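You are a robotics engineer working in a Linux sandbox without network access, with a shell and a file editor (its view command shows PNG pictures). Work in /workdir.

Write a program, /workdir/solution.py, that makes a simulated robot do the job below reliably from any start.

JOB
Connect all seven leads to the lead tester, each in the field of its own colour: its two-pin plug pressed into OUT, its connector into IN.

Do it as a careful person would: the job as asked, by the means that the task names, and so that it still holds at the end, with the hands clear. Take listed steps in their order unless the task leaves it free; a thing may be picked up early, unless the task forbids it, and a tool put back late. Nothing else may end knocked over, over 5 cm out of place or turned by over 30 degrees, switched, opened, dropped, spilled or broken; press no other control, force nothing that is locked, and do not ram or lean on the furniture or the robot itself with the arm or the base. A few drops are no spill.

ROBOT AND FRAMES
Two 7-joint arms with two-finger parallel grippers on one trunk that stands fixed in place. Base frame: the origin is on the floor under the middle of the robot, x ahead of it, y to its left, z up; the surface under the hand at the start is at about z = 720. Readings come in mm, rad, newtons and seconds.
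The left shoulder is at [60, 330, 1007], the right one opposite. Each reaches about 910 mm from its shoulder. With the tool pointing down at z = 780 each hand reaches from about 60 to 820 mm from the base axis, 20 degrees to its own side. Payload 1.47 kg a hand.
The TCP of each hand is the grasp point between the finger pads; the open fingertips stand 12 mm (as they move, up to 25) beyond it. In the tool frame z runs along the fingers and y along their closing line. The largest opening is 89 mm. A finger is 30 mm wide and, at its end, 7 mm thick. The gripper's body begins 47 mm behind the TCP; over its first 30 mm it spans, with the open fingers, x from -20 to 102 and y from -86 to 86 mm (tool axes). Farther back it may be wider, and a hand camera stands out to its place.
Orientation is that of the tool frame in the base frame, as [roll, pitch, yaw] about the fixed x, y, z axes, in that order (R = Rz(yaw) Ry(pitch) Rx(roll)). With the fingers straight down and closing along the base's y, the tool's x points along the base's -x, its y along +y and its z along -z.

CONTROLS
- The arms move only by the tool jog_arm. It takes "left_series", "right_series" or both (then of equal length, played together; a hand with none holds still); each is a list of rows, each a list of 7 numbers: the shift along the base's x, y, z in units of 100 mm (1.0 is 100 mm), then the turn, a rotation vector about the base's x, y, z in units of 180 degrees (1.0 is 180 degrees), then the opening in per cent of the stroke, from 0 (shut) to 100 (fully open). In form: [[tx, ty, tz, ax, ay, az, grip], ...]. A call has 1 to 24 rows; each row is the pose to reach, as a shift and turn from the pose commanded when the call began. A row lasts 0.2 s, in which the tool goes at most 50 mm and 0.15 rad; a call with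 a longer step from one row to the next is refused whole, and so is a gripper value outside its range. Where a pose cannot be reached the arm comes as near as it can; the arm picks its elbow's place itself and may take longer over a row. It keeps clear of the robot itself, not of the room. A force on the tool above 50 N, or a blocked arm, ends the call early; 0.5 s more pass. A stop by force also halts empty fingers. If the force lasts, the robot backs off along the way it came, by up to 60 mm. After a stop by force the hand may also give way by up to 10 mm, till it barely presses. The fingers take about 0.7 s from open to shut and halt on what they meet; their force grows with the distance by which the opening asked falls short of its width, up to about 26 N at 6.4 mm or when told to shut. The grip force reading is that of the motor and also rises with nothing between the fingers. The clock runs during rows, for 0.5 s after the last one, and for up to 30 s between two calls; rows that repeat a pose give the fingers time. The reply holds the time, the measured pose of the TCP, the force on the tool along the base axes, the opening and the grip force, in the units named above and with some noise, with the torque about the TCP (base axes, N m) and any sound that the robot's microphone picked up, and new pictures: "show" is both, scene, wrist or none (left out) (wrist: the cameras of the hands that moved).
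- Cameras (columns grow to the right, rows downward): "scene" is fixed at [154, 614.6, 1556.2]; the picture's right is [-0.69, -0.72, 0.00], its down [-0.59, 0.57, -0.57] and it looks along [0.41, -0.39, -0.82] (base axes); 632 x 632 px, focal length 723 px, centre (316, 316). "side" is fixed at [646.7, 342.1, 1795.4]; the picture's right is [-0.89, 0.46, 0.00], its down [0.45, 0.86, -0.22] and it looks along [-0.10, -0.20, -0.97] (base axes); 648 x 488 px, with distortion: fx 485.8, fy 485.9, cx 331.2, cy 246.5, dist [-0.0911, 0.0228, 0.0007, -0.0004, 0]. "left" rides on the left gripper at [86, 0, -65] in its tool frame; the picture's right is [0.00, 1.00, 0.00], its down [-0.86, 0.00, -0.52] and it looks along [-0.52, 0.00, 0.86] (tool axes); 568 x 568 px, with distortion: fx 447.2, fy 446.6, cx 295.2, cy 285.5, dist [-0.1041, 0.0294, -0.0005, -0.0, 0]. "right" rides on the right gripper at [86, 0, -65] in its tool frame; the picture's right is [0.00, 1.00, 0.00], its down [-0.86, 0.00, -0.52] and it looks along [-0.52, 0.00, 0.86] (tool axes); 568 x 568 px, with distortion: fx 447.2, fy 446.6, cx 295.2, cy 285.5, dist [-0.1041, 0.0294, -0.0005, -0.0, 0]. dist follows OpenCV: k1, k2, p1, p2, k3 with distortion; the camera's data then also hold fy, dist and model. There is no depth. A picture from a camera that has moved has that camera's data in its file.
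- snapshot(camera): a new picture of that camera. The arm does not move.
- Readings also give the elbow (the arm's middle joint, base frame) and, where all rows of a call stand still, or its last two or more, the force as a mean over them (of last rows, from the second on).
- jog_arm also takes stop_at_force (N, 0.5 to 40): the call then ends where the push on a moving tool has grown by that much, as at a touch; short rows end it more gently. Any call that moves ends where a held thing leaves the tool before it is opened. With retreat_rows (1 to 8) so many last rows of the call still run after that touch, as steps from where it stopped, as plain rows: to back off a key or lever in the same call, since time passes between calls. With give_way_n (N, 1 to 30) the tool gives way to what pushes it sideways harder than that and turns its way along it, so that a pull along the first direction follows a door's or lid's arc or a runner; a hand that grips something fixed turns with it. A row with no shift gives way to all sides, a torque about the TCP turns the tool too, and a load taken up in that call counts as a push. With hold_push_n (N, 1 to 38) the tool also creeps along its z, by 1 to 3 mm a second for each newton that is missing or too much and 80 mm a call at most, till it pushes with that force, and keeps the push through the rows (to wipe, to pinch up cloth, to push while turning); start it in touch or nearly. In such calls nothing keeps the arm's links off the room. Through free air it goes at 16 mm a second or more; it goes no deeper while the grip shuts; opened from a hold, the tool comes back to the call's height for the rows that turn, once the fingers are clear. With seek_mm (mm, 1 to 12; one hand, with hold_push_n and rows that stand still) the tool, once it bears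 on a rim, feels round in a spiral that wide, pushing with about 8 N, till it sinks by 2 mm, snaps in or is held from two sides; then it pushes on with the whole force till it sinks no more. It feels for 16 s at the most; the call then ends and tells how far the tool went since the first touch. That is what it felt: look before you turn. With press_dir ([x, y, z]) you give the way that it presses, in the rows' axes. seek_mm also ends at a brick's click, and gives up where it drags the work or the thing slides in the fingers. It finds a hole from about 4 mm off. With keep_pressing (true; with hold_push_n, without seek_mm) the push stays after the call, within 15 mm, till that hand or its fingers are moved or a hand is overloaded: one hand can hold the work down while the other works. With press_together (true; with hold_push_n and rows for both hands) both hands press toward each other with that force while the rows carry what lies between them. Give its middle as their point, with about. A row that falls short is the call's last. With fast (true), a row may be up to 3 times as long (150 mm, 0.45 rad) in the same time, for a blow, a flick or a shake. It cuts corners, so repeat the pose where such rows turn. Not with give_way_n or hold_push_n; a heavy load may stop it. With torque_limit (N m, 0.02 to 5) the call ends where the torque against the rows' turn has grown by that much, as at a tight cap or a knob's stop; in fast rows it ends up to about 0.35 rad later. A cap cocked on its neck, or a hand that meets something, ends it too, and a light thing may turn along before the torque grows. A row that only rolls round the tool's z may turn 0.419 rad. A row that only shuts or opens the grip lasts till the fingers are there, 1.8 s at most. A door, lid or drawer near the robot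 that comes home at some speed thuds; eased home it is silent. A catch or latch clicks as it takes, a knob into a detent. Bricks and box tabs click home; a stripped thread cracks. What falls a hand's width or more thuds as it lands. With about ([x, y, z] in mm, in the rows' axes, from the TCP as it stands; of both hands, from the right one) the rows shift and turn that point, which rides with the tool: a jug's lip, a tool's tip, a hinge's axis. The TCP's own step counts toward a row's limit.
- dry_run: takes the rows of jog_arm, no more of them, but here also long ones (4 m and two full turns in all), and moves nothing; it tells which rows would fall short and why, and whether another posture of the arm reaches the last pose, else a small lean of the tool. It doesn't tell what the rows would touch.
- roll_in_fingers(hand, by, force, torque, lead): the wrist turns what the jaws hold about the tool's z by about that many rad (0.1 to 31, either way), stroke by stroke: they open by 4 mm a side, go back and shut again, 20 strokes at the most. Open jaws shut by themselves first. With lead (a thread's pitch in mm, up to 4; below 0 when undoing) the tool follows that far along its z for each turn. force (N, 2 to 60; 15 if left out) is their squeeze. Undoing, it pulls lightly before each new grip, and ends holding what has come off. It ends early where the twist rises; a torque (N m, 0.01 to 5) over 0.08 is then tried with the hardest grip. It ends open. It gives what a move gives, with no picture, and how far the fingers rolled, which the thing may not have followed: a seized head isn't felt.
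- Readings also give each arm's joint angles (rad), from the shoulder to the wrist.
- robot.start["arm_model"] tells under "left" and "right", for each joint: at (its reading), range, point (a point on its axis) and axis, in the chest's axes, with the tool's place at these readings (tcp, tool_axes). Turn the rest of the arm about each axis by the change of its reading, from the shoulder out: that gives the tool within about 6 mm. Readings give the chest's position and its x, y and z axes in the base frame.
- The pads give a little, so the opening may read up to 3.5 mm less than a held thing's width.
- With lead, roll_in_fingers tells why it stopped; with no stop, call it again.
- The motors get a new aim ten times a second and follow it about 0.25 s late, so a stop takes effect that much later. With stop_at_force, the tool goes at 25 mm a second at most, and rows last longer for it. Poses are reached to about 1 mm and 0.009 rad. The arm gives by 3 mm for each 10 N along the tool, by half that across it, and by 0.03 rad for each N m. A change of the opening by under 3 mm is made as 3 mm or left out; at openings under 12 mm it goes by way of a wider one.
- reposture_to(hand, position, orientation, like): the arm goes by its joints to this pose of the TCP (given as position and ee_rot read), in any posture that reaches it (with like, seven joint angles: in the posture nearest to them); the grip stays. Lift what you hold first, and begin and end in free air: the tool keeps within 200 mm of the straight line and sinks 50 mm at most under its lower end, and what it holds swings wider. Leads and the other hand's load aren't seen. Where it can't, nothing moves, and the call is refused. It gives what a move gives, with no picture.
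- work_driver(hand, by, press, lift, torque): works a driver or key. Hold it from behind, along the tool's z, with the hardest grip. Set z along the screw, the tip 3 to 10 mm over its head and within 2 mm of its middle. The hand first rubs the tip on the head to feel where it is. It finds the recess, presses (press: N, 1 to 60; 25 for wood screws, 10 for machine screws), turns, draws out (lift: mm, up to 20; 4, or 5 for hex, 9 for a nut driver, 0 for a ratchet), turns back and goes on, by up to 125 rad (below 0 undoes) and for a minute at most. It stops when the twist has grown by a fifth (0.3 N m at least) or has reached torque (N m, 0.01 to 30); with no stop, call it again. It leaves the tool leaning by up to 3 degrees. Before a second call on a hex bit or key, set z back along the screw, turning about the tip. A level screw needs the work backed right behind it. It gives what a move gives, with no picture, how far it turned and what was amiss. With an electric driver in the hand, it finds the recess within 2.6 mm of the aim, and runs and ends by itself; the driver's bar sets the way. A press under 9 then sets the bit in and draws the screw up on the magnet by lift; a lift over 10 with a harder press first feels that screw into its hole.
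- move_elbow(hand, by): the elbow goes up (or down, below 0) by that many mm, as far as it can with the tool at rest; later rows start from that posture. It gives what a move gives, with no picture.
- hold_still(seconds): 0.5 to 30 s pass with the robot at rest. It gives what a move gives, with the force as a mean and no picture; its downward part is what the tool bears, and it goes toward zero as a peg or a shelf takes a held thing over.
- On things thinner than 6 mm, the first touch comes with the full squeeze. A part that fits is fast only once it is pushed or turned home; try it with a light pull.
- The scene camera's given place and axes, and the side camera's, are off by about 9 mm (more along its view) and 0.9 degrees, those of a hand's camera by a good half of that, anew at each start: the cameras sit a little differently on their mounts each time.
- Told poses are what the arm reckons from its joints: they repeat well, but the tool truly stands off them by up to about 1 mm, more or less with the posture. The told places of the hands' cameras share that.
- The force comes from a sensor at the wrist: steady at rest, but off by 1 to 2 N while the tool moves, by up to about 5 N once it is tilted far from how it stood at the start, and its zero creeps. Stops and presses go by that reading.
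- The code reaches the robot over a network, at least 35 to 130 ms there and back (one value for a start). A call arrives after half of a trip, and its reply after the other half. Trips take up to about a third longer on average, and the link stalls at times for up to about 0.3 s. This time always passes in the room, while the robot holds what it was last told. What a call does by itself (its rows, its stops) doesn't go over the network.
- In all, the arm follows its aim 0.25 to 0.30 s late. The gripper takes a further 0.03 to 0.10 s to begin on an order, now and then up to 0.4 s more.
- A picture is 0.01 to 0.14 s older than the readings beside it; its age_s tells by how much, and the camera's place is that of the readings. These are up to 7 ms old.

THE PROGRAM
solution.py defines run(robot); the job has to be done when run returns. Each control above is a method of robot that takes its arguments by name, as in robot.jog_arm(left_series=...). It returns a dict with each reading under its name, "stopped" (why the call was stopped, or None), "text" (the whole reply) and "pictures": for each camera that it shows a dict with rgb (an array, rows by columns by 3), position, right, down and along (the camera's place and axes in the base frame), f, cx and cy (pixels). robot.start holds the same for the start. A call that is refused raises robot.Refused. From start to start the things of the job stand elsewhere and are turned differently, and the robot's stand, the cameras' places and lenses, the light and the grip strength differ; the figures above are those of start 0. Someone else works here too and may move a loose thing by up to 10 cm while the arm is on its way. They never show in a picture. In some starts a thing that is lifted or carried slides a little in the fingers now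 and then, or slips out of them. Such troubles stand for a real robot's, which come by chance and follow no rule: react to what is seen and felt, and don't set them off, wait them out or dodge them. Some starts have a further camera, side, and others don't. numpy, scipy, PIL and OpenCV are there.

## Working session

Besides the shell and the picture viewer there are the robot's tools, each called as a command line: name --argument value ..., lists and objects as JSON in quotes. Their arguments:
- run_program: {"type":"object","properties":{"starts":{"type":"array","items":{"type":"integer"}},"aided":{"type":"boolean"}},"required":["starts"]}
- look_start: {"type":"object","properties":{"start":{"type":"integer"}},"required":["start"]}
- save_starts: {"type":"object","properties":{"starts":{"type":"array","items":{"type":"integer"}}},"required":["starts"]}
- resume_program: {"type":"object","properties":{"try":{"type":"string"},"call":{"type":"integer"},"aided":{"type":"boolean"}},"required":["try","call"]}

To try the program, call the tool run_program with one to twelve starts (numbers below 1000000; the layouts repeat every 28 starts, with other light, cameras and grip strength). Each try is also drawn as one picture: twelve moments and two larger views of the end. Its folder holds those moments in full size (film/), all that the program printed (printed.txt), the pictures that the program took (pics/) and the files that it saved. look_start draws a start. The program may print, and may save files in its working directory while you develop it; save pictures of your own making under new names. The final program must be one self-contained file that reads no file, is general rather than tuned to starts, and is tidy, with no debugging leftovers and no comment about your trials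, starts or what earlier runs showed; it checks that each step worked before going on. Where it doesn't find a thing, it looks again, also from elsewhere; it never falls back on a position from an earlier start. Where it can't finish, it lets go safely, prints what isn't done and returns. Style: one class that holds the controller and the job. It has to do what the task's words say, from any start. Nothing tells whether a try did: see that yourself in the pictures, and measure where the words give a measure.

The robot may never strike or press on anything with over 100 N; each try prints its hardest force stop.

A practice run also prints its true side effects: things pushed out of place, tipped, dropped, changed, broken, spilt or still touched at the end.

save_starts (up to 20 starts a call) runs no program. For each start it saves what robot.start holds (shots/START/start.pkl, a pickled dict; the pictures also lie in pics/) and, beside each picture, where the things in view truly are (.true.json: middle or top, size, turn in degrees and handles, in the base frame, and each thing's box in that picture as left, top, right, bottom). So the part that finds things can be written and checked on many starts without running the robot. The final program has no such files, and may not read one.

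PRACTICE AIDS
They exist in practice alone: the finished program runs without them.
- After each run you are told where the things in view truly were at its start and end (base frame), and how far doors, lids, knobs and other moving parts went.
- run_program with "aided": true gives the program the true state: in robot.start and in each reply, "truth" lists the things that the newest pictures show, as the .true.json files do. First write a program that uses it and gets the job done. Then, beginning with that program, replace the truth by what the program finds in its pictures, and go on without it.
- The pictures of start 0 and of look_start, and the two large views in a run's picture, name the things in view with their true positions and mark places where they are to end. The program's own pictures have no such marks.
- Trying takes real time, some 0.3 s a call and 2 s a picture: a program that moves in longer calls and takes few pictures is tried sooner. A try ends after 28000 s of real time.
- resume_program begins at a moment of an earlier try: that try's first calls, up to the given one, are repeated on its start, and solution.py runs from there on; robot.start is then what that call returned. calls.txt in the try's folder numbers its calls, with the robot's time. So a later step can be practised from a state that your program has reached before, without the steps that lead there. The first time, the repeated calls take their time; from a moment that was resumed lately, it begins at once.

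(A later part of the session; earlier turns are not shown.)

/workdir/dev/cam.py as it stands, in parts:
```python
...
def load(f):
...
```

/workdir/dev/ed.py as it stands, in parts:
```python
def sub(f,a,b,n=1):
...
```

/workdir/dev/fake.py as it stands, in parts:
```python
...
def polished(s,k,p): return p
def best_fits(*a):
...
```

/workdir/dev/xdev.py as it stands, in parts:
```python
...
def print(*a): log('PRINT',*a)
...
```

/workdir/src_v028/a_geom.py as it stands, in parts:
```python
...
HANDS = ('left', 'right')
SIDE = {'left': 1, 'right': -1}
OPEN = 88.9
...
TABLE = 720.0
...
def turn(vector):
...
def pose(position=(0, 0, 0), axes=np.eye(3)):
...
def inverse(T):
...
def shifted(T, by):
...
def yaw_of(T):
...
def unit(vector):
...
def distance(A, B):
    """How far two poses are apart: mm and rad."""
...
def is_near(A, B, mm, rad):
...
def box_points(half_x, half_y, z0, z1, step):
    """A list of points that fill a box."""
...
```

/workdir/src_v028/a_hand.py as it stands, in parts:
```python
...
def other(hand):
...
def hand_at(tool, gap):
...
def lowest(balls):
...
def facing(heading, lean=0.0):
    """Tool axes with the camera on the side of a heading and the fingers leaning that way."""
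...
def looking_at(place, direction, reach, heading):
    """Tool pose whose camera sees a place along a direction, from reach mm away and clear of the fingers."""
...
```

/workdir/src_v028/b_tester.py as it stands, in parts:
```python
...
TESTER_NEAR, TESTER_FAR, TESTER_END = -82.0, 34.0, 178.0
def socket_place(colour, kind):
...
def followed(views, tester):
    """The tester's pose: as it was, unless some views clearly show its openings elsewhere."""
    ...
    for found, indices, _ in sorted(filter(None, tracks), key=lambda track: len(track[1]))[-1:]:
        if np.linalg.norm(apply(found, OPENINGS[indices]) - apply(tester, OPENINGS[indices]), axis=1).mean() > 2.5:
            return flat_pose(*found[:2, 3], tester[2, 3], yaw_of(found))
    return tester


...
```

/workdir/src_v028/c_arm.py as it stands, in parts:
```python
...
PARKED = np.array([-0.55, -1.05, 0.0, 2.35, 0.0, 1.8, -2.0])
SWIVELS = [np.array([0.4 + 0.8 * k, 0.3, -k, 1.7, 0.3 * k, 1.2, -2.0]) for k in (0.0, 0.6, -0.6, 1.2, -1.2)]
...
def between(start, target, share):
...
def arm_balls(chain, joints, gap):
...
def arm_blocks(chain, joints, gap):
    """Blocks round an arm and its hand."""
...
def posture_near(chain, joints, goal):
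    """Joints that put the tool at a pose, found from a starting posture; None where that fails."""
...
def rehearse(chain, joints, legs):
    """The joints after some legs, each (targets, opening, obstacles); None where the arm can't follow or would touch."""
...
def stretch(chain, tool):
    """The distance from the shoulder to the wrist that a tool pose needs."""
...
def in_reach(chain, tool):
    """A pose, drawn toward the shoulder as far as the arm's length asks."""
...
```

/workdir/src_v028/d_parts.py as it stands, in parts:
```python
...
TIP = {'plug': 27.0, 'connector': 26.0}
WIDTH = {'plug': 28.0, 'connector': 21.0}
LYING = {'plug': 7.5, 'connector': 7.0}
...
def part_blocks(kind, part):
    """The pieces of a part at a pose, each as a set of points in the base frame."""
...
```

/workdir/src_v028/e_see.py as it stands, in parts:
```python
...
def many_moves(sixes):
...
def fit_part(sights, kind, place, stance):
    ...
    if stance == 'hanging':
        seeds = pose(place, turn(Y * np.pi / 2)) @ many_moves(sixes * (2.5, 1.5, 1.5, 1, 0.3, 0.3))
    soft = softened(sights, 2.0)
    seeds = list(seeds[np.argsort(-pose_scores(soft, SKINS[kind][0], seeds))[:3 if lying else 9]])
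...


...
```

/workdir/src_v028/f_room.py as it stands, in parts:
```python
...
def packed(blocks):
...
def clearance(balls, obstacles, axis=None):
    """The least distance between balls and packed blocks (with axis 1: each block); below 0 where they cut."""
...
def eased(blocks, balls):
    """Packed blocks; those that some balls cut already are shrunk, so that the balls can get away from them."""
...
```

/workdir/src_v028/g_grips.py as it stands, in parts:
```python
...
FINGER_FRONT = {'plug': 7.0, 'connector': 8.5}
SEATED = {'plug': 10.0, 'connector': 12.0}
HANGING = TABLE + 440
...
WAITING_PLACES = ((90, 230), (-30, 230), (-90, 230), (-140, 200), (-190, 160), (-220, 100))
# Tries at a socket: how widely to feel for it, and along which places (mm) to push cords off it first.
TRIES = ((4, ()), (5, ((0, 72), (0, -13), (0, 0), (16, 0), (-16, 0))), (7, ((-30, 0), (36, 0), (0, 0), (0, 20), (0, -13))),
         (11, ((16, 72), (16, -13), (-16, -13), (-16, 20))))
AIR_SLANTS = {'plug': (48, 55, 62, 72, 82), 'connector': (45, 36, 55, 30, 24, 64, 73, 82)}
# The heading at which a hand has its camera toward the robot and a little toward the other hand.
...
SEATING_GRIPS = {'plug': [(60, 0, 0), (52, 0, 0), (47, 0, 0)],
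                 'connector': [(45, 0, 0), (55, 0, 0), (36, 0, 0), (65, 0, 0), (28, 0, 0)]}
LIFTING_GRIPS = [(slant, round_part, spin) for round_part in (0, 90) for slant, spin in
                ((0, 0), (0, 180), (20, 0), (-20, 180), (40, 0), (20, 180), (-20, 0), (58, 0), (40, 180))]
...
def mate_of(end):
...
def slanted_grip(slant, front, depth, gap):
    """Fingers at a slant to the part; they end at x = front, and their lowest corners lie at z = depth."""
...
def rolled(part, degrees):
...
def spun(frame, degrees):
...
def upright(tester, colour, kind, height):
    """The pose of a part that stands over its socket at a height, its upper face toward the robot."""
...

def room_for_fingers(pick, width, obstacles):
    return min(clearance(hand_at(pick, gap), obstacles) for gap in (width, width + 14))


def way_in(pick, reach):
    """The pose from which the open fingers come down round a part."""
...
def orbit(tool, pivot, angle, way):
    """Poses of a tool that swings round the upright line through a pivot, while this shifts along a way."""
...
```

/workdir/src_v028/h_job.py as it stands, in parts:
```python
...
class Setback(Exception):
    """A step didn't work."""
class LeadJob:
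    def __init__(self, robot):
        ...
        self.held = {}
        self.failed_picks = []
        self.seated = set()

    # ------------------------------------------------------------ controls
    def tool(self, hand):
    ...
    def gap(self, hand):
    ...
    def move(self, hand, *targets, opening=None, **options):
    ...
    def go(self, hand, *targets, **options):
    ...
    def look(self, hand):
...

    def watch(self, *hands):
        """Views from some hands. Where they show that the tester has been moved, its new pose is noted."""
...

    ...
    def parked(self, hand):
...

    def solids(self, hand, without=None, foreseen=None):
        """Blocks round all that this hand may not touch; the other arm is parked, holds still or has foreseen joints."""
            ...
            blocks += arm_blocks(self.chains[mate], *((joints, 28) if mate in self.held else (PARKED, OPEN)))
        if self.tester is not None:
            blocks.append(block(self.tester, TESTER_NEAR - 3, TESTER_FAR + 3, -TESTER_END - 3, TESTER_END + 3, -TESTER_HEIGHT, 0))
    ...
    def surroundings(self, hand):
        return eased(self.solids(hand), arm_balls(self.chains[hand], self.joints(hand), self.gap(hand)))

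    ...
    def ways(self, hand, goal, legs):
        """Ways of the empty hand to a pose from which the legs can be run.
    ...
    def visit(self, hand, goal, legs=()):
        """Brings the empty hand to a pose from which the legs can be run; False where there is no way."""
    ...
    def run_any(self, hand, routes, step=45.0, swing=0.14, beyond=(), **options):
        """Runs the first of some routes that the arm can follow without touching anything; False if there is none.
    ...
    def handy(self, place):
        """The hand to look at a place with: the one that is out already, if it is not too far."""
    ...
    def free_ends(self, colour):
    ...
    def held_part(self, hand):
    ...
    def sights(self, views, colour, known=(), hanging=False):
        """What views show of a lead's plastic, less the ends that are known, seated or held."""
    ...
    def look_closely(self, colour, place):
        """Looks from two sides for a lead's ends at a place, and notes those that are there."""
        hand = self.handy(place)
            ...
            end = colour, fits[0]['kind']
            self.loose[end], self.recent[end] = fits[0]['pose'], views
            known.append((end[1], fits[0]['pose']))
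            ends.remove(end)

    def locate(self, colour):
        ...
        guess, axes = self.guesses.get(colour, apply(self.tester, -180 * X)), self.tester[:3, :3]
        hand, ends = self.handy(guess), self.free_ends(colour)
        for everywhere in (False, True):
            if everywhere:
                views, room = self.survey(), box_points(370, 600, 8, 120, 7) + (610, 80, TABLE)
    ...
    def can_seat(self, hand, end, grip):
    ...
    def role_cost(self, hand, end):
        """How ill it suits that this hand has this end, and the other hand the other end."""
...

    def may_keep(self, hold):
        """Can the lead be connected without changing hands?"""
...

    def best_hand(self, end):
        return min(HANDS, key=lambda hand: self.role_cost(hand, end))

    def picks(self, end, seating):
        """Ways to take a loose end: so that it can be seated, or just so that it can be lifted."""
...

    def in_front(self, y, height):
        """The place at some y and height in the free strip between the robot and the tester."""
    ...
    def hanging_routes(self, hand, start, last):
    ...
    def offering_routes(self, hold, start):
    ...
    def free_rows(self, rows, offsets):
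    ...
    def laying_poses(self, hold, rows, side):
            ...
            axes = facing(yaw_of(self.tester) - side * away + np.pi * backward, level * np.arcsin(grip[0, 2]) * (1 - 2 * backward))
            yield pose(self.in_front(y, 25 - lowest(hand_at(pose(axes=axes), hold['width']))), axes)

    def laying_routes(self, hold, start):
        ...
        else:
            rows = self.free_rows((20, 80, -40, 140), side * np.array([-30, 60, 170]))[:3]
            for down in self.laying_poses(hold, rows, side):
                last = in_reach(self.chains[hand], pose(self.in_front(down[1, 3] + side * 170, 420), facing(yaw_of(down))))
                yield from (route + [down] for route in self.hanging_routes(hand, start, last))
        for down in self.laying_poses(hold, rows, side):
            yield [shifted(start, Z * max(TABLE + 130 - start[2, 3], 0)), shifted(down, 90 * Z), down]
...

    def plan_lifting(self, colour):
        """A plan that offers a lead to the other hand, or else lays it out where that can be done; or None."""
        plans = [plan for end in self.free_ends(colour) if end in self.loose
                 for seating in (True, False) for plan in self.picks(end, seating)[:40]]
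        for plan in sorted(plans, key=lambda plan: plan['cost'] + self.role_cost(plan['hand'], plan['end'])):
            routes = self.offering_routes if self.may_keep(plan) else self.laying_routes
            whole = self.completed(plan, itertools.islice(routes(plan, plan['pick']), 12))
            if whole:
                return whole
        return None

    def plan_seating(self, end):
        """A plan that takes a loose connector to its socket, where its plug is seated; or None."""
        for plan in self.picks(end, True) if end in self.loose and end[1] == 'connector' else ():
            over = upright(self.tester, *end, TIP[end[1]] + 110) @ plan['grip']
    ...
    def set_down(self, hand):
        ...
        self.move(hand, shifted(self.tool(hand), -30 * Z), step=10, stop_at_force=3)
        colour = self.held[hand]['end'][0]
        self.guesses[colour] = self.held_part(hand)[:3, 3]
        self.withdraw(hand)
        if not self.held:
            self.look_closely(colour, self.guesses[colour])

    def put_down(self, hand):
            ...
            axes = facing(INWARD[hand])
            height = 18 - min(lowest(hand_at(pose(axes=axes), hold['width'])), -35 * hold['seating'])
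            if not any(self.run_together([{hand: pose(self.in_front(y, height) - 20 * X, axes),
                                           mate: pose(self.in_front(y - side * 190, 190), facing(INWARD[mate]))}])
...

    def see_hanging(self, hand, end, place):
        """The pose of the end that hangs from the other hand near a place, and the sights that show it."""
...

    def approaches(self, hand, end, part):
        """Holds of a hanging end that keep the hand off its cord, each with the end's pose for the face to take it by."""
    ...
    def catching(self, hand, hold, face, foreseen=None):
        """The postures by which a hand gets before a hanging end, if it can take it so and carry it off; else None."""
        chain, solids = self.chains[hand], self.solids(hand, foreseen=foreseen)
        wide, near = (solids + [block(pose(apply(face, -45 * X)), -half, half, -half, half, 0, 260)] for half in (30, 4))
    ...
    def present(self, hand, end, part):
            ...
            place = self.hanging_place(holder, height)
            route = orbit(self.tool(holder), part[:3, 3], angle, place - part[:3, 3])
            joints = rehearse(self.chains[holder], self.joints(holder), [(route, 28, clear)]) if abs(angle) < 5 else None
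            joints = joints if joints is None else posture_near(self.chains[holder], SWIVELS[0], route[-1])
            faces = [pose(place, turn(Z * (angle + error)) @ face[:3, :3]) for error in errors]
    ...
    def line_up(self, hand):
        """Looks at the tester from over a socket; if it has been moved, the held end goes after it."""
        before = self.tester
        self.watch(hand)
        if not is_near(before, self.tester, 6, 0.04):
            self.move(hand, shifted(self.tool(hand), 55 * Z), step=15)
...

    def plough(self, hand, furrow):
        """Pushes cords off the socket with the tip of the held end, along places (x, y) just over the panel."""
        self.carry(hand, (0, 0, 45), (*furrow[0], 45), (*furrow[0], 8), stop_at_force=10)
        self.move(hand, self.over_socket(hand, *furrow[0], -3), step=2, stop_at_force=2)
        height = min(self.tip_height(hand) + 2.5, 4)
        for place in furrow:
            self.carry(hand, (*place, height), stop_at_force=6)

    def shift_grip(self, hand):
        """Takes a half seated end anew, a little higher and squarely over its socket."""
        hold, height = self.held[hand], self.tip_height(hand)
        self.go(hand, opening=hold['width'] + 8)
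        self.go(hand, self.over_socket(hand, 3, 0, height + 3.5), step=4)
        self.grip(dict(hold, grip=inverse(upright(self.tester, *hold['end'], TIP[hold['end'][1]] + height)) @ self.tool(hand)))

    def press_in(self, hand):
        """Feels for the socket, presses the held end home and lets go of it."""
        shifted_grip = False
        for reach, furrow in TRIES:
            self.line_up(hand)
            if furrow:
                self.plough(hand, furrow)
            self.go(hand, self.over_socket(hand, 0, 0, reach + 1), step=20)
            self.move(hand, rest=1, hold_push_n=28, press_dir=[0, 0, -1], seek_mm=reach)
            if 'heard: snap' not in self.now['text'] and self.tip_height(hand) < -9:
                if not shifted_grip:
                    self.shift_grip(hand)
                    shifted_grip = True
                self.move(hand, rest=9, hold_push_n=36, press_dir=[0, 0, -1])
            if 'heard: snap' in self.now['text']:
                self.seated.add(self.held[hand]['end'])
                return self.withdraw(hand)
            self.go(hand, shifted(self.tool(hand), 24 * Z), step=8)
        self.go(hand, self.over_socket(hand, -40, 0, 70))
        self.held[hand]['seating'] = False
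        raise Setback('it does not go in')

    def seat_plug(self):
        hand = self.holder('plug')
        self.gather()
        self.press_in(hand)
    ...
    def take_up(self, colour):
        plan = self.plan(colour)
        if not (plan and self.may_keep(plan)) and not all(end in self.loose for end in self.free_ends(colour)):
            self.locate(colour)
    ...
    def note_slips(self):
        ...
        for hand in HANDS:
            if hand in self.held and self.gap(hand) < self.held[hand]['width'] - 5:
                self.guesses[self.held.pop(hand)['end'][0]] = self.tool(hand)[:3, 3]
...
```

View /workdir/view/a.png

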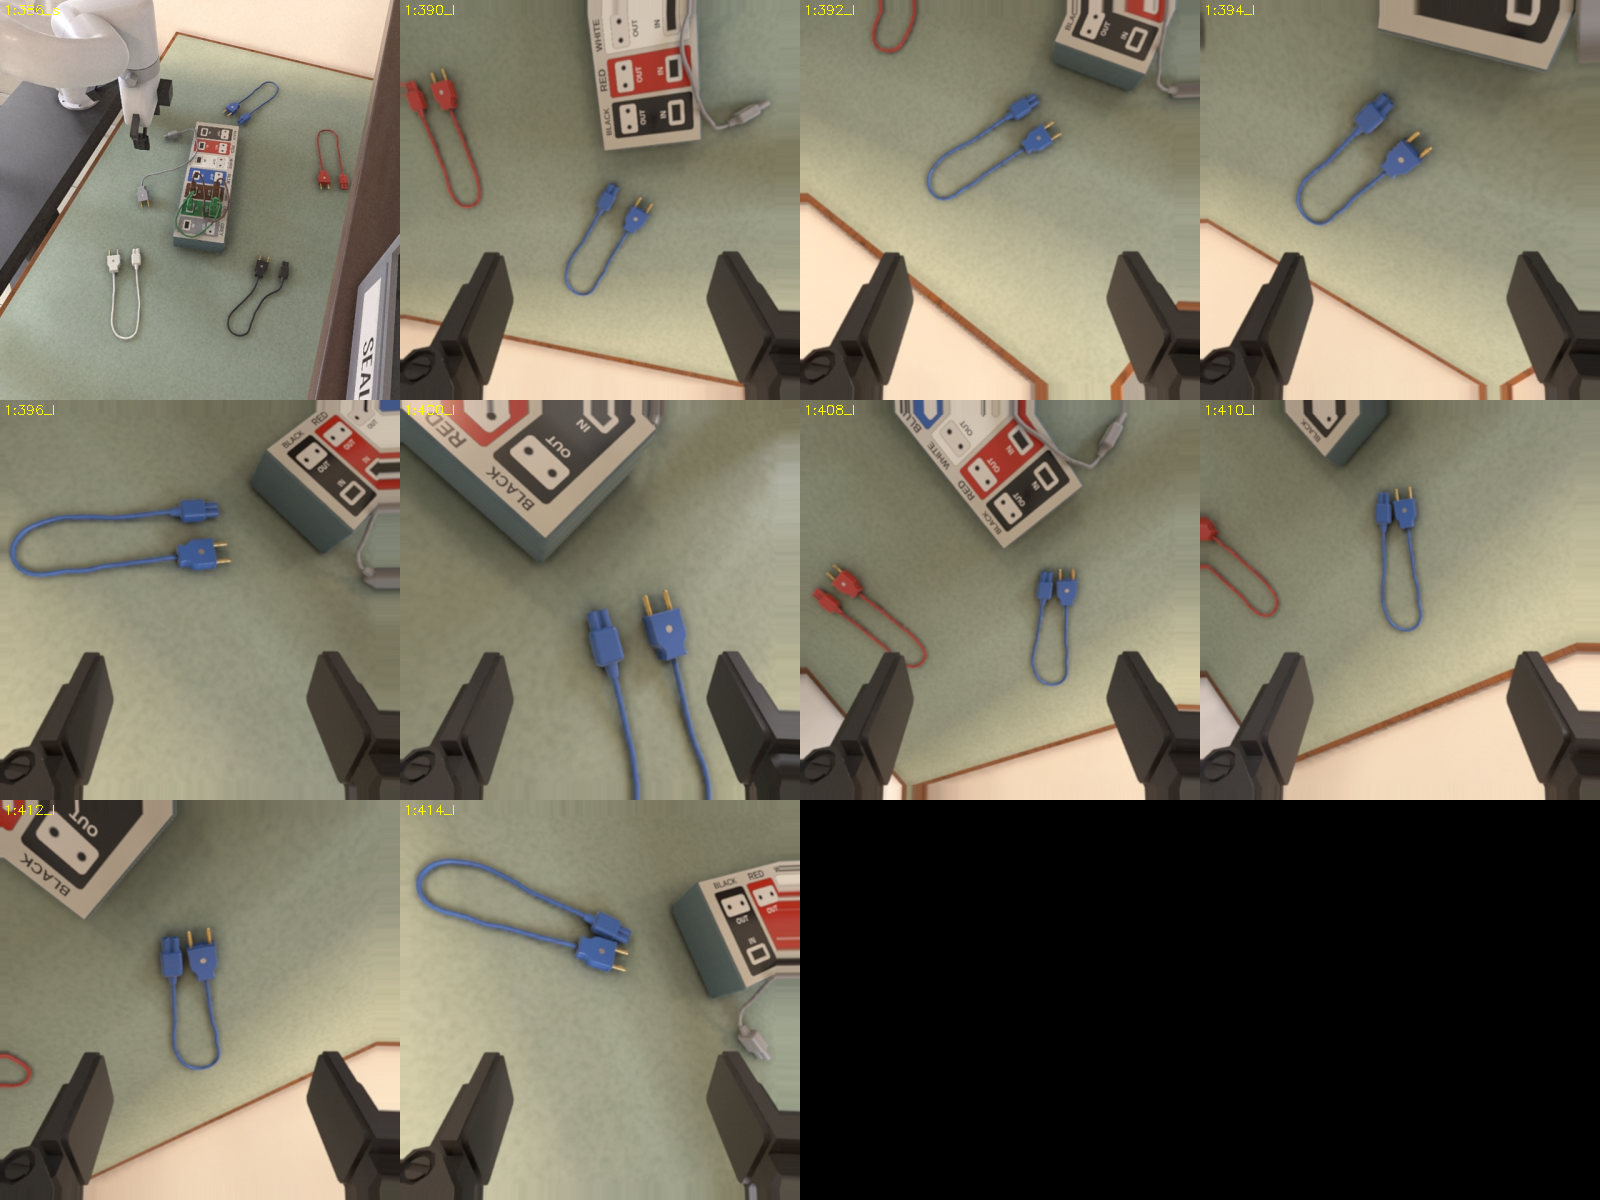

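```bash
cd /workdir && cat dev/lib.py | head -30; ls runs/028_start1/state3* runs/028_start1/state4[01]*; cat > /tmp/p.py <<'EOF'
import sys,pickle,glob; sys.path.insert(0,'/workdir/dev')
exec(''.join(open(f).read() for f in sorted(glob.glob('/workdir/src/[a-m]*.py'))))
np.set_printoptions(precision=2,suppress=True,linewidth=200)
class Rb: start=pickle.load(open('/workdir/shots/1/start.pkl','rb'))
j=LeadJob(Rb); vars(j).update(pickle.load(open('/workdir/runs/028_start1/state386.pkl','rb')))
print([(b[0][:3,3].round(),b[1].round()) for b in j.room[1:2]+j.room[4:]])
print({k:v[:3,3] for k,v in j.loose.items()})
j.now=dict(j.now)
for h in HANDS:
    T=j.parked(h); j.now[h+'_position']=T[:3,3]; j.now[h+'_ee_rot']=Rotation.from_matrix(T[:3,:3]).as_euler('xyz'); j.now[h+'_joint angles']=PARKED
for end in j.free_ends('blue'):
  for seating in (True,False):
    ps=j.picks(end,seating); print(end,seating,len(ps))
    for p in ps[:7]:
        hand=p['hand']; over=way_in(p['pick'],70); solids=packed(j.solids(hand,end))
        a=any(j.ways(hand,over,[([p['pick']],p['width']+14,solids)]))
        q=[posture_near(j.chains[hand],s,p['pick']) for s in SWIVELS]
        print('  ',hand,round(p['cost'],1),p['pick'][:3,0],p['pick'][:3,2],a,bool(a and j.completed(p,j.offering_routes(p,p['pick']))),[None if x is None else int(clearance(arm_balls(j.chains[hand],x,42),packed(j.room[1:2]))) for x in q])
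EOF
python /tmp/p.py
```

```text
import pickle,glob,sys,os,json
for f in sorted(glob.glob('/workdir/src/[a-m]*.py')): exec(compile(open(f).read(),f,'exec'))
sys.path.insert(0,'/workdir/dev')
from mont import mont
CAMT=pose([86,0,-65],np.array([[0,1,0],[-0.8572,0,-0.515],[-0.515,0,0.8572]]).T)
def startview(s,h):
    d=pickle.load(open(f'/workdir/shots/{s}/start.pkl','rb'))
    return make_view(d['pictures'][h],h,pose(d[h+'_position'],Rotation.from_euler('xyz',d[h+'_ee_rot']).as_matrix()),d[h+'_finger_gap'],np.eye(4))
def convert(v,m):
    if 'dist' not in v: return mounted(v,m)
    t=v['told']; p={'rgb':v['rgb'],'position':t[:3,3],'right':t[:3,0],'down':t[:3,1],'along':t[:3,2],'f':v['f'][0],'fy':v['f'][1],'cx':v['c'][0],'cy':v['c'][1],'dist':v['dist']}
    w=make_view(p,v['hand'],v['tool'],v['gap'],m); w['truth']=v.get('truth'); w['name']=v['name']; return w
def save(f,rgb): cv2.imwrite(f,np.ascontiguousarray(rgb[...,::-1]))
np.set_printoptions(precision=2,suppress=True,linewidth=200)
def loadrun(d,cal=None):
    T,m=pickle.load(open((cal or d)+'/cal.pkl','rb')); vs=[]
    for f in sorted(glob.glob(d+'/v*.pkl')):
        v=pickle.load(open(f,'rb')); v['name']=os.path.basename(f)[:-4]
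        if v['hand'] in HANDS: vs.append(convert(v,m[v['hand']]))
    return T,vs
def truthpose(v,colour,kind):
    tr={t['name']:t for t in v['truth']}
    t=tr.get(f'{colour} lead {kind}')
    if t is None: return None
    a=np.radians(t['yaw']+90); d=np.array([np.cos(a),np.sin(a),0])
    if d@(np.array(t['centre'])-tr[colour+' lead']['centre'])<0: a+=np.pi
    return flat_pose(t['centre'][0],t['centre'][1],720+LYING[kind],a)
def partmask(v,T,kind,k=1,org=(0,0),shape=None):
    m=np.zeros(shape or (640*k,640*k),np.uint8)
    for sec,sq,off,mat in PIECES[kind]:
runs/028_start1/state300.pkl
runs/028_start1/state320.pkl
runs/028_start1/state329.pkl
runs/028_start1/state339.pkl
runs/028_start1/state360.pkl
runs/028_start1/state377.pkl
runs/028_start1/state386.pkl
runs/028_start1/state403.pkl
runs/028_start1/state414.pkl
runs/028_start1/state415.pkl
[(array([ 500., 1108., 1250.]), array([1000.,  392., 1250.])), (array([ 857., -652.,  804.]), array([105., 155.,  84.])), (array([ 715., -445.,  746.]), array([23., 23., 26.])), (array([ 712., -502.,  744.]), array([20., 20., 24.])), (array([ 708., -382.,  744.]), array([20., 20., 24.])), (array([ 708., -565.,  744.]), array([23., 20., 24.])), (array([ 597., -457.,  783.]), array([75., 75., 63.])), (array([ 570., -635.,  764.]), array([73., 48., 44.])), (array([ 538., -745.,  741.]), array([18., 16., 21.])), (array([505., 462., 746.]), array([26., 23., 26.]))]
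{('blue', 'connector'): array([544.83, 426.38, 727.  ]), ('white', 'plug'): array([ 388.36, -110.89,  727.5 ]), ('white', 'connector'): array([435.52, -89.53, 727.  ]), ('red', 'plug'): array([803.79, 285.8 , 727.5 ]), ('red', 'connector'): array([851.61, 303.26, 727.  ]), ('black', 'plug'): array([715.41,  -2.93, 727.5 ]), ('black', 'connector'): array([766.49,   0.17, 727.  ]), ('grey', 'plug'): array([385.07,  68.77, 734.75])}Traceback (most recent call last):
  File "/tmp/p.py", line 13, in <module>
    ps=j.picks(end,seating); print(end,seating,len(ps))
  File "<string>", line 1365, in picks
KeyError: ('blue', 'plug')
```

```bash
cd /workdir && for a in "2 462 530" "3 652 770" "5 598 660" "5 392 450"; do echo "== $a"; W=125 python dev/sg.py 028 $a | grep -E "^(>aim|<see_h|<present|>close_in|<.*SETB|fits|>put_down|>look_cl)" | grep -v "^<catch" | sed -E 's/ (p|c)fit\(like=[^)]*$//; s/<see_hanging \(<//; s/ [0-9]+(rep)?[lr]\(.*//; s/score=//; s/like=//' | grep -v "^\[" | cut -c1-125; done
```

```text
== 2 462 530
fits 2 ('hanging',) pfit(0.69 1132 [384.2 -104.1 874.] x=[-56 -46 -69] z=[-15 88 -46])
<present [368.3 -60. 900.] [6.1s]
fits 2 ('hanging',) pfit(0.80 1496 [365.4 -60. 899.] x=[28 -67 -69] z=[-90 6 -42])
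<present [368.3 -60. 900.] [3.8s]
fits 2 ('hanging',) pfit(0.80 1494 [365.2 -59.9 899.2] x=[28 -67 -69] z=[90 -7 43])
<present [368.3 -60. 900.] [3.6s]
fits 2 ('hanging',) pfit(0.78 1501 [365.3 -60.1 899.] x=[28 -67 -69] z=[90 -6 42])
<present [368.3 -60. 850.] [2.2s]
fits 2 ('hanging',) pfit(0.73 1239 [383.3 -102.1 872.6] x=[-56 -45 -70] z=[13 -88 46])
<present [368.3 -60. 850.] [4.6s]
== 3 652 770
>aim plan(left connector pick [246.2 -16.5 749.3] x=[-31 -63 71] z=[-31 -63 -71] grip [-19.8 0. 22.3] x=[71 0 71] z=[71 0 -71
fits 2 () cfit(0.29 254 [139.4 305.3 785.3] x=[-40 1 -92] z=[84 -39 -37])
>look_closely black [139.4 305.3 785.3]
fits 2 ()
fits 8 () pfit(0.69 3252 [654.5 -214.4 727.5] x=[2 100 0] z=[0 0 100])
>look_closely black [654.5 -214.4 727.5]
fits 2 () pfit(0.73 1706 [654.6 -214.3 727.5] x=[0 100 0] z=[0 0 100])
fits 2 () cfit(0.64 1330 [706.3 -216.6 727.] x=[2 100 0] z=[0 0 100])
>aim plan(right plug pick [654.7 -236.1 748.1] x=[0 62 79] z=[0 79 -62] grip [-21.8 0. 20.6] x=[62 0 79] z=[79 0 -62] w=28.0 
fits 2 ('hanging',) cfit(0.57 863 [404.7 -73.1 856.6] x=[-3 -9 -100] z=[51 85 -9])
<present [430. -60. 850.] [2.4s]
fits 2 ('hanging',) cfit(0.60 898 [424.8 -64.9 852.2] x=[-6 -13 -99] z=[33 93 -14])
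<present [430. -60. 850.] [3.8s]
fits 2 ('hanging',) cfit(0.47 700 [429.9 -56. 850.9] x=[5 -3 -100] z=[0 100 -3])
<present [430. -60. 900.] [3.1s]
fits 2 ('hanging',) cfit(0.61 1059 [428.6 -57.7 897.7] x=[26 2 -96] z=[-56 -81 -17])
<present [430. -60. 850.] [3.0s]
fits 2 ('hanging',) cfit(0.56 833 [415.5 -74.3 853.3] x=[1 -8 -100] z=[53 85 -6])
<present [430. -60. 850.] [1.9s]
fits 2 ('hanging',) cfit(0.56 877 [421.1 -60.1 853.3] x=[-3 -11 -99] z=[-61 79 -7])
== 5 598 660
fits 2 ('hanging',) pfit(0.77 1465 [376.5 -100.3 882.7] x=[-73 -42 -54] z=[-13 86 -49])
<present SETBACK its hanging end cannot be got at
fits 2 ('hanging',) pfit(0.77 1463 [376.2 -100.2 882.8] x=[-74 -42 -53] z=[13 -86 49])
<present SETBACK its hanging end cannot be got at
>put_down right
>look_closely red [393.2 38.9 732.8]
fits 2 () cfit(0.86 1708 [394.2 27.7 727.] x=[38 92 0] z=[0 0 100])
fits 2 ()
>aim plan(right connector pick [387.9 12.5 750.1] x=[34 82 47] z=[18 43 -88] grip [-16.5 0. 23.1] x=[88 0 47] z=[47 0 -88] w=
>look_closely red [393.1 28.9 731.1]
fits 2 () cfit(0.84 1695 [393.5 27.7 727.] x=[38 92 0] z=[0 0 100])
fits 2 ()
>aim plan(right connector pick [387.2 12.5 750.1] x=[34 82 47] z=[18 43 -88] grip [-16.5 0. 23.1] x=[88 0 47] z=[47 0 -88] w=
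== 5 392 450
fits 2 ('hanging',) cfit(0.71 1079 [382.3 85.2 862.5] x=[-3 5 -100] z=[-62 78 6])
<present [397.6 60. 850.] [2.3s]
fits 2 ('hanging',) cfit(0.66 1034 [395.7 61.5 850.8] x=[-24 13 -96] z=[-76 59 27])
<present [397.6 60. 850.] [2.9s]
fits 2 ('hanging',) cfit(0.82 1275 [396.6 61.4 848.7] x=[-1 11 -99] z=[-96 -27 -1])
>close_in right('blue', 'connector') <[397. 61.5 848.] x=[-1 11 -99] z=[-96 -29 -3]> (s,s)
<close_in SETBACK the fingers have not got it
fits 2 ('hanging',) cfit(0.73 1089 [380.1 78.2 860.2] x=[-5 4 -100] z=[-63 77 6])
<present [397.6 60. 850.] [2.5s]
```

```bash
cd /workdir && python dev/vm.py 4 400 028:1 124 126 160 258 028:3 96 98 146 028:5 640
```

```text
(no output)
```

View /workdir/view/a.png

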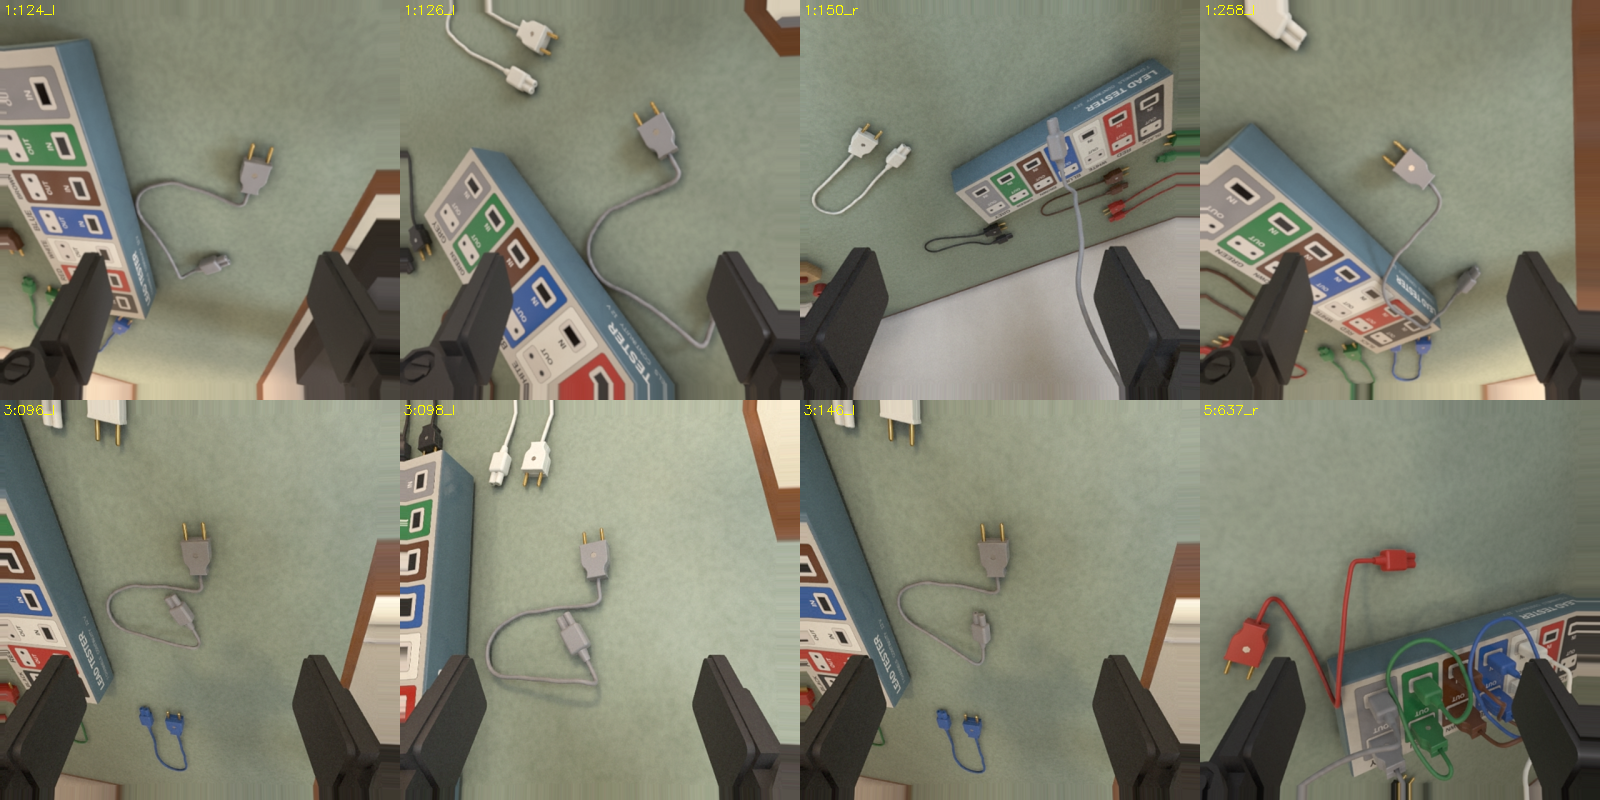

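```bash
cd /workdir && cat > /tmp/e.py <<'EOF'
exec(open('/workdir/dev/ed.py').read())
def cut(f,a,b,new):
    s=open(f).read(); i=s.index(a); k=s.index(b,i); open(f,'w').write(s[:i]+new+s[k:])
# 1 the other arm as it stands
cut(J,"    def solids(self, hand","        if self.tester is not None:",'''    def solids(self, hand, without=None, joints=None):
        """Blocks round all that this hand may not touch. Unless its joints are given, an empty other arm is parked."""
        blocks = list(self.room)
        if hand:
            mate = other(hand)
            if joints is None:
                joints = self.joints(mate) if mate in self.held else PARKED
            blocks += arm_blocks(self.chains[mate], joints, 28 if mate in self.held else OPEN)
''')
sub(J,"        return eased(self.solids(hand), arm_balls(self.chains[hand], self.joints(hand), self.gap(hand)))",
"""        blocks = self.solids(hand, joints=self.joints(other(hand)))
        return eased(blocks, arm_balls(self.chains[hand], self.joints(hand), self.gap(hand)))""")
sub(J,"self.solids(hand, foreseen=foreseen)","self.solids(hand, joints=foreseen)")
# 2
sub(T,"axis=1).mean() > 2.5:","axis=1).mean() > 4:")
cut(J,"    def watch(self","    # ---","")
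sub(J,"""        before = self.tester
        self.watch(hand)
""","""        before, self.tester = self.tester, followed([self.look(hand)], self.tester)
""")
# 3 height with the held part
sub(G,'''def room_for_fingers(''','''def overhang(axes, hold):
    """How far the fingers, or the end that they hold, reach below the TCP."""
    part = np.vstack(part_blocks(hold['end'][1], pose(axes=axes) @ inverse(hold['grip'])))
    return -min(lowest(hand_at(pose(axes=axes), hold['width'])), part[:, 2].min())


def room_for_fingers(''')
sub(J,"self.in_front(y, 25 - lowest(hand_at(pose(axes=axes), hold['width']))), axes)","self.in_front(y, overhang(axes, hold) + 22), axes)")
sub(J,"""            height = 18 - min(lowest(hand_at(pose(axes=axes), hold['width'])), -35 * hold['seating'])
""","""            height = overhang(axes, hold) + 12
""")
# 4 two views of a hanging end
cut(J,"    def see_hanging(self","    def approaches(self",'''    def views_of_hanging(self, hand, place):
        """Views of what hangs at a place, once it is still: two by this hand, and one by the hand that it hangs from."""
        views = []
        for directions in HANGING_VIEWS:
            if any(self.visit(hand, looking_at(place, unit(np.array([x, -SIDE[hand] * y, -1])), 310, np.pi + SIDE[hand] * 0.4))
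                   for x, y in directions):
                if not views:
                    self.wait_till_still(other(hand))
                views.append(self.look(hand))
        return views and views + [self.look(other(hand))]

    def see_hanging(self, hand, end, place):
        """The pose of the end that hangs from the other hand near a place, and the sights that show it."""
        holder = other(hand)
        for shift in (0 * X, (-30, -SIDE[holder] * 50, -10), (0, SIDE[holder] * 100, 0)):
            self.run_any(holder, [[shifted(self.tool(holder), shift)]] if any(shift) else [], step=12)
            views = self.views_of_hanging(hand, place)
            if views:
                self.tester, sights = followed(views, self.tester), self.sights(views, end[0], hanging=True)
                for fit in best_fits(sights, [end[1]], box_points(110, 130, -90, 100, 5) + place, 2, 'hanging'):
                    if fit['likeness'] > 0.3 and fit['pose'][2, 3] > TABLE + 35:
                        return polished(sights, end[1], fit['pose']), sights
        raise Setback('its hanging end is not in sight')

''')
sub(G,"AIR_SLANTS =","""# Ways to look at a hanging end, from the side and from the front: how far ahead and inward for each step down.
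HANGING_VIEWS = (((1.0, 1.3), (1.2, 1.8), (0.7, 0.9), (1.5, 1.3)), ((0.9, 0), (1.2, 0), (1.7, 0), (1.2, 0.4), (2.4, 0)))
AIR_SLANTS =""")
sub(S,"""        seeds = pose(place, turn(Y * np.pi / 2)) @ many_moves(sixes * (2.5, 1.5, 1.5, 1, 0.3, 0.3))
""","""        seeds = pose(place, turn(Y * np.pi / 2)) @ many_moves(np.vstack([sixes * (2.5, 1.5, 1.5, 0, tilt, tilt) for tilt in (0.2, 0.55)]))
        seeds = seeds @ many_moves(np.outer(np.arange(len(seeds)), (0, 0, 0, 1, 0, 0)))
""")
# 5 present has to change something
sub(J,"""            route = orbit(self.tool(holder), part[:3, 3], angle, place - part[:3, 3])
            joints = rehearse(self.chains[holder], self.joints(holder), [(route, 28, clear)]) if abs(angle) < 5 else None
""","""            if abs(angle) > 5 or (abs(angle) < 0.25 and np.linalg.norm(place - part[:3, 3]) < 25):
                continue
            route = orbit(self.tool(holder), part[:3, 3], angle, place - part[:3, 3])
            joints = rehearse(self.chains[holder], self.joints(holder), [(route, 28, clear)])
""")
# 7 laying out
cut(J,"    def may_keep(self","    def best_hand(",'''    def laying_cost(self, end):
        """How ill it suits to lay a lead out by this end and take it anew; the more often, the worse."""
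        return self.role_cost(self.best_hand(end), end) + 9 + 4 * sum(colour == end[0] for colour, _ in self.laid)

    def keeping_cost(self, hold):
        return self.role_cost(hold['hand'], hold['end']) + 20 * (not hold['seating'])

    def may_keep(self, hold):
        """Is it better to go on from this hold than to lay the lead out?"""
        return mate_of(hold['end']) in self.seated or self.keeping_cost(hold) <= min(self.laying_cost(hold['end']), 54)

''')
sub(J,"        self.failed_picks = []\n","        self.failed_picks = []\n        self.laid = []\n")
sub(J,"""        colour = self.held[hand]['end'][0]
        self.guesses[colour] = self.held_part(hand)[:3, 3]
        self.withdraw(hand)
        if not self.held:
            self.look_closely(colour, self.guesses[colour])
""","""        end, place = self.held[hand]['end'], self.held_part(hand)[:3, 3]
        self.guesses[end[0]] = place
        self.withdraw(hand)
        if not self.held:
            self.laid.append(end)
            self.look_closely(end[0], place)
""")
cut(J,"    def picks(self","    def in_front(",'''    def picks(self, end, manner):
        """Ways to take a loose end: for 'seating' it, or just for lifting it by its 'body' or its 'cord'."""
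        kind, part, solids, found = end[1], self.loose[end], packed(self.solids(None, end)), []
        grips, rolls, skews, bite = {'seating': (SEATING_GRIPS[kind], (0,), (0,), 12), 'cord': (LIFTING_GRIPS, (0,), (0,), 11),
                                     'body': (LIFTING_GRIPS, (0, 8, -8, 15, -15), (0, 15, -15), 4)}[manner]
        for (rank, (slant, round_part, spin)), roll, skew, face in itertools.product(enumerate(grips), rolls, skews, (0, 180)):
            width, half = (2 * LYING[kind], WIDTH[kind] / 2) if round_part else (WIDTH[kind], LYING[kind])
            width, front = (CORD_WIDTH, -31) if manner == 'cord' else (width, FINGER_FRONT[kind] + max(20 - abs(slant), 0) / 4)
            askew = rolled(spun(rolled(part, face + round_part), skew), roll)
            for depth in np.arange(-half - 3, half - bite - width / 2 * np.sin(np.radians(abs(roll))), 1.0):
                grip = spun(slanted_grip(np.radians(slant), front, depth, width), spin)
                pick, grip = askew @ grip, rolled(np.eye(4), round_part) @ grip
                hands = [hand for hand in HANDS if stretch(self.chains[hand], pick) < 642
                         and (manner != 'seating' or self.can_seat(hand, end, grip))]
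                if pick[2, 2] > -0.45 or not hands:
                    break
                if room_for_fingers(pick, width, solids) > 0.9:
                    cost = 0.4 * rank + abs(roll) / 6 + abs(skew) / 6 + (depth + half) / 2 + 5 * (manner == 'cord')
                    cost += 8 * sum(is_near(pick, failed, 15, 0.5) for failed in self.failed_picks)
                    found += [{'hand': hand, 'end': end, 'pick': pick, 'width': width, 'grip': grip, 'seating': manner == 'seating',
                               'cost': cost + stretch(self.chains[hand], pick) / 300} for hand in hands]
                    break
        return sorted(found, key=lambda plan: plan['cost'])

''')
sub(G,"SEATED =","CORD_WIDTH = 3.0\nSEATED =")
cut(J,"    def plan_lifting(self","            routes = self.offering_routes if",'''    def plan_lifting(self, colour):
        """A plan that offers a lead to the other hand, or else lays it out where that can be done; or None.

        A cord keeps a kink by the end that it has hung from, so that end is the one to take again."""
        def cost(plan):
            kink = mate_of(plan['end']) in self.laid and plan['end'] not in self.laid
            return plan['cost'] + min(self.keeping_cost(plan), self.laying_cost(plan['end'])) + 12 * kink

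        plans = [plan for end in self.free_ends(colour) if end in self.loose
                 for manner in ('seating', 'body', 'cord') for plan in self.picks(end, manner)[:40]]
        for plan in sorted(plans, key=cost):
''')
sub(J,"self.picks(end, True) if end","self.picks(end, 'seating') if end")
sub(J,"self.gap(hand) < self.held[hand]['width'] - 5:","self.gap(hand) < max(self.held[hand]['width'] - 5, 0.7):")
sub(J,"""            rows = self.free_rows((20, 80, -40, 140), side * np.array([-30, 60, 170]))[:3]
            for down in self.laying_poses(hold, rows, side):
                last = in_reach(self.chains[hand], pose(self.in_front(down[1, 3] + side * 170, 420), facing(yaw_of(down))))
                yield from (route + [down] for route in self.hanging_routes(hand, start, last))
""","""            rows = self.free_rows((20, 80, -40, 140, -100), side * np.array([-30, 60, 150, 240]))[:3]
            for down in self.laying_poses(hold, rows, side):
                last = in_reach(self.chains[hand], pose(self.in_front(down[1, 3] + side * 230, 420), facing(yaw_of(down))))
                half = shifted(between(last, down, 0.6), 70 * Z)
                yield from (route + [half, down] for route in self.hanging_routes(hand, start, last))
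""")
# 9 phantom things
sub(J,"""            self.loose[end], self.recent[end] = fits[0]['pose'], views
""","""            self.loose[end], self.recent[end] = fits[0]['pose'], views
            self.room = [solid for solid in self.room if distance(solid[0], self.loose[end])[0] > 45]
""")
sub(J,'''and notes those that are there."""''','''and notes those that are there; they are no fixed things."""''')
# 11
sub(J,"        if not (plan and self.may_keep(plan)) and not all(end in self.loose for end in self.free_ends(colour)):",
      "        if not plan or not (self.may_keep(plan) or all(end in self.loose for end in self.free_ends(colour))):")
sub(J,"""        hand, ends = self.handy(guess), self.free_ends(colour)
        for everywhere""","""        hand, ends = self.handy(guess), self.free_ends(colour)
        self.loose = {end: part for end, part in self.loose.items() if end not in ends}
        for everywhere""")
# 10 pressing
cut(J,"    def plough(self","    def seat_plug(",'''    def plough(self, hand, furrow):
        """Feels on the panel how far the held end stands out, then pushes cords off the socket along places (x, y)."""
        hold = self.held[hand]
        own = socket_place(*hold['end'])[1]
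        room = min(y - own - 36 for y in [own + 108, TESTER_END + 24, *(socket_place(*end)[1] for end in self.seated)] if y > own)
        self.carry(hand, (0, 0, 45), (-16, room, 45), (-16, room, 8), stop_at_force=10)
        self.move(hand, self.over_socket(hand, -16, room, -12), step=2, stop_at_force=2)
        hold['grip'] = pose(-X * min(self.tip_height(hand), 4)) @ hold['grip']
        for x, y in ((-16, room), *furrow):
            self.carry(hand, (x, min(y, room), 2.2), stop_at_force=6)

    def shift_grip(self, hand):
        """Takes a half seated end anew, squarely over its socket and so high that the fingers stay off the panel."""
        hold, height = self.held[hand], self.tip_height(hand)
        seated = upright(self.tester, *hold['end'], SEATED[hold['end'][1]]) @ hold['grip']
        rise = np.clip(self.tester[2, 3] + 6 - lowest(hand_at(seated, hold['width'])), 0, 10)
        self.go(hand, opening=hold['width'] + 8)
        self.go(hand, self.over_socket(hand, 3, 0, height + rise), step=4)
        self.grip(dict(hold, grip=inverse(upright(self.tester, *hold['end'], TIP[hold['end'][1]] + height)) @ self.tool(hand)))

    def press(self, hand, force, reach):
        """Feels for the socket and presses the held end in; True if it snaps home."""
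        self.move(hand, rest=1, hold_push_n=force, press_dir=[0, 0, -1], seek_mm=reach)
        return 'heard: snap' in self.now['text']

    def press_in(self, hand):
        """Seats the held end that stands over its socket, and lets go of it."""
        for force, reach, furrow, regrip in TRIES:
            self.line_up(hand)
            if furrow:
                self.plough(hand, furrow)
            self.go(hand, self.over_socket(hand, 0, 0, reach + 1), step=20)
            home = self.press(hand, force, reach)
            if not home and regrip and self.tip_height(hand) < -9:
                self.shift_grip(hand)
                home = self.press(hand, 38, 1)
            if home:
                self.seated.add(self.held[hand]['end'])
                return self.withdraw(hand)
            self.go(hand, shifted(self.tool(hand), 24 * Z), step=8)
        self.go(hand, self.over_socket(hand, -40, 0, 70))
        self.held[hand]['seating'] = False
        raise Setback('it does not go in')

''')
cut(G,"# Tries at a socket","# Ways to look",'''# Tries at a socket: the push (N), how widely to feel for it and along which places to push cords off it first (mm),
# and whether to take a half seated end anew.
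TRIES = ((30, 4, (), False), (36, 5, ((0, 72), (0, -13), (0, 0), (16, 0), (-16, 0)), True),
         (36, 7, ((-30, 72), (-30, 0), (36, 0), (0, 0), (0, 20), (0, -13)), False),
         (36, 11, ((16, 72), (16, -13), (-16, -13), (-16, 20)), True))
''')
EOF
python /tmp/e.py && grep -n "def gather" -A 18 src/h_job.py | head -5; cat dev/d28.py; sed -n 70,120p dev/fake.py
```

```text
718:    def gather(self):
719-        """Brings the plug before its field, and the connector to where it waits."""
720-        hand, waiting = self.holder('plug'), self.holder('connector')
721-        end = self.held[hand]['end']
722-        self.come_abreast()
# dry run over layouts: d28.py [layouts...]   env C=colours, V=n
exec(open('/workdir/dev/fake.py').read().split("if __name__")[0])
LAY=pickle.load(open('/workdir/dev/layouts.pkl','rb')); TES=pickle.load(open('/workdir/dev/testers.pkl','rb'))
def lay(n):
    j=Dry(Fake(pickle.load(open(f'/workdir/shots/{n}/start.pkl','rb')))); j.tester=TES[n]; j.tester_known=True; j.loose=dict(LAY[n])
    j.room=walls(max(575,max(p[1,3] for p in j.loose.values())+150)); j.offset=0; return j
def one(n):
    global JOB
    JOB=j=lay(n); out=[]
    for i,c in enumerate(FIELDS):
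        j.offset=(0,0.7,-0.7,0.3)[(i+n)%4]; j.txt=c[:3]; t=time.time()
        if (c,'plug') not in j.loose: j.txt=''
        elif c in os.environ.get('C',c):
            for _ in range(9):
                if not j.free_ends(c) or not j.attempt(j.advance,c): break
            if j.free_ends(c): j.txt+=' FAILED'
        else: j.txt=''
        if j.free_ends(c): j.seated|={(c,k) for k in PIECES}; j.held={}; j.robot.q={h:PARKED.copy() for h in HANDS}; j.openings={h:OPEN for h in HANDS}; j.robot.gap=dict(j.openings); j.now=j.robot.state(); [j.loose.pop((c,k),0) for k in PIECES]
        if j.robot.trouble: j.txt+=f' TROUBLE {j.robot.trouble[0]}'; j.robot.trouble=[]
        import re
        x=re.sub(r' p\b| lay\[.*?\]-?\d+','',j.txt) if not os.environ.get('F') else j.txt
        if x and (os.environ.get('F') or not re.fullmatch(r'... (Lp Rc|Rc Lp)',x)): out.append(x.replace('the hands ','')+(f' {time.time()-t:.0f}s' if time.time()-t>6 else ''))
    return f'{n}: '+' | '.join(out)
if __name__=='__main__':
    from multiprocessing import Pool
    for r in Pool(2).imap(one,list(map(int,sys.argv[1:])) or range(28)): print(r,flush=True)
    st=pickle.load(open(f"/workdir/shots/{int(d.split('start')[1])%28}/start.pkl",'rb'))
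    j=Dry(Fake(st)); S=pickle.load(open(f'/workdir/runs/{d}/state{n:03d}.pkl','rb'))
    for k in ('tester','room','loose','tester_known'): setattr(j,k,S[k])
    j.offset=0; return j
def play(j,offsets=(0,0.7,-0.7,0.3)):
    global JOB; JOB=j; out=[]
    for i,c in enumerate(FIELDS):
        j.offset=offsets[i%len(offsets)]; j.txt=c; t=time.time()
        j.connect(c)
        if j.free_ends(c): j.txt+=' FAILED'; j.seated|={(c,k) for k in PIECES}
        if j.robot.trouble: j.txt+=f' TROUBLE {j.robot.trouble[0]}'; j.robot.trouble=[]
        out.append(j.txt+(f' {time.time()-t:.0f}s' if time.time()-t>6 else ''))
    return ' | '.join(out)
exec(open('/workdir/dev/why.py').read())
if __name__=='__main__':
    for d,n in (('016_start0',36),('016_start1',37),('016_start2',37),('016_start3',37)): print(d,play(dry(d,n)))
```

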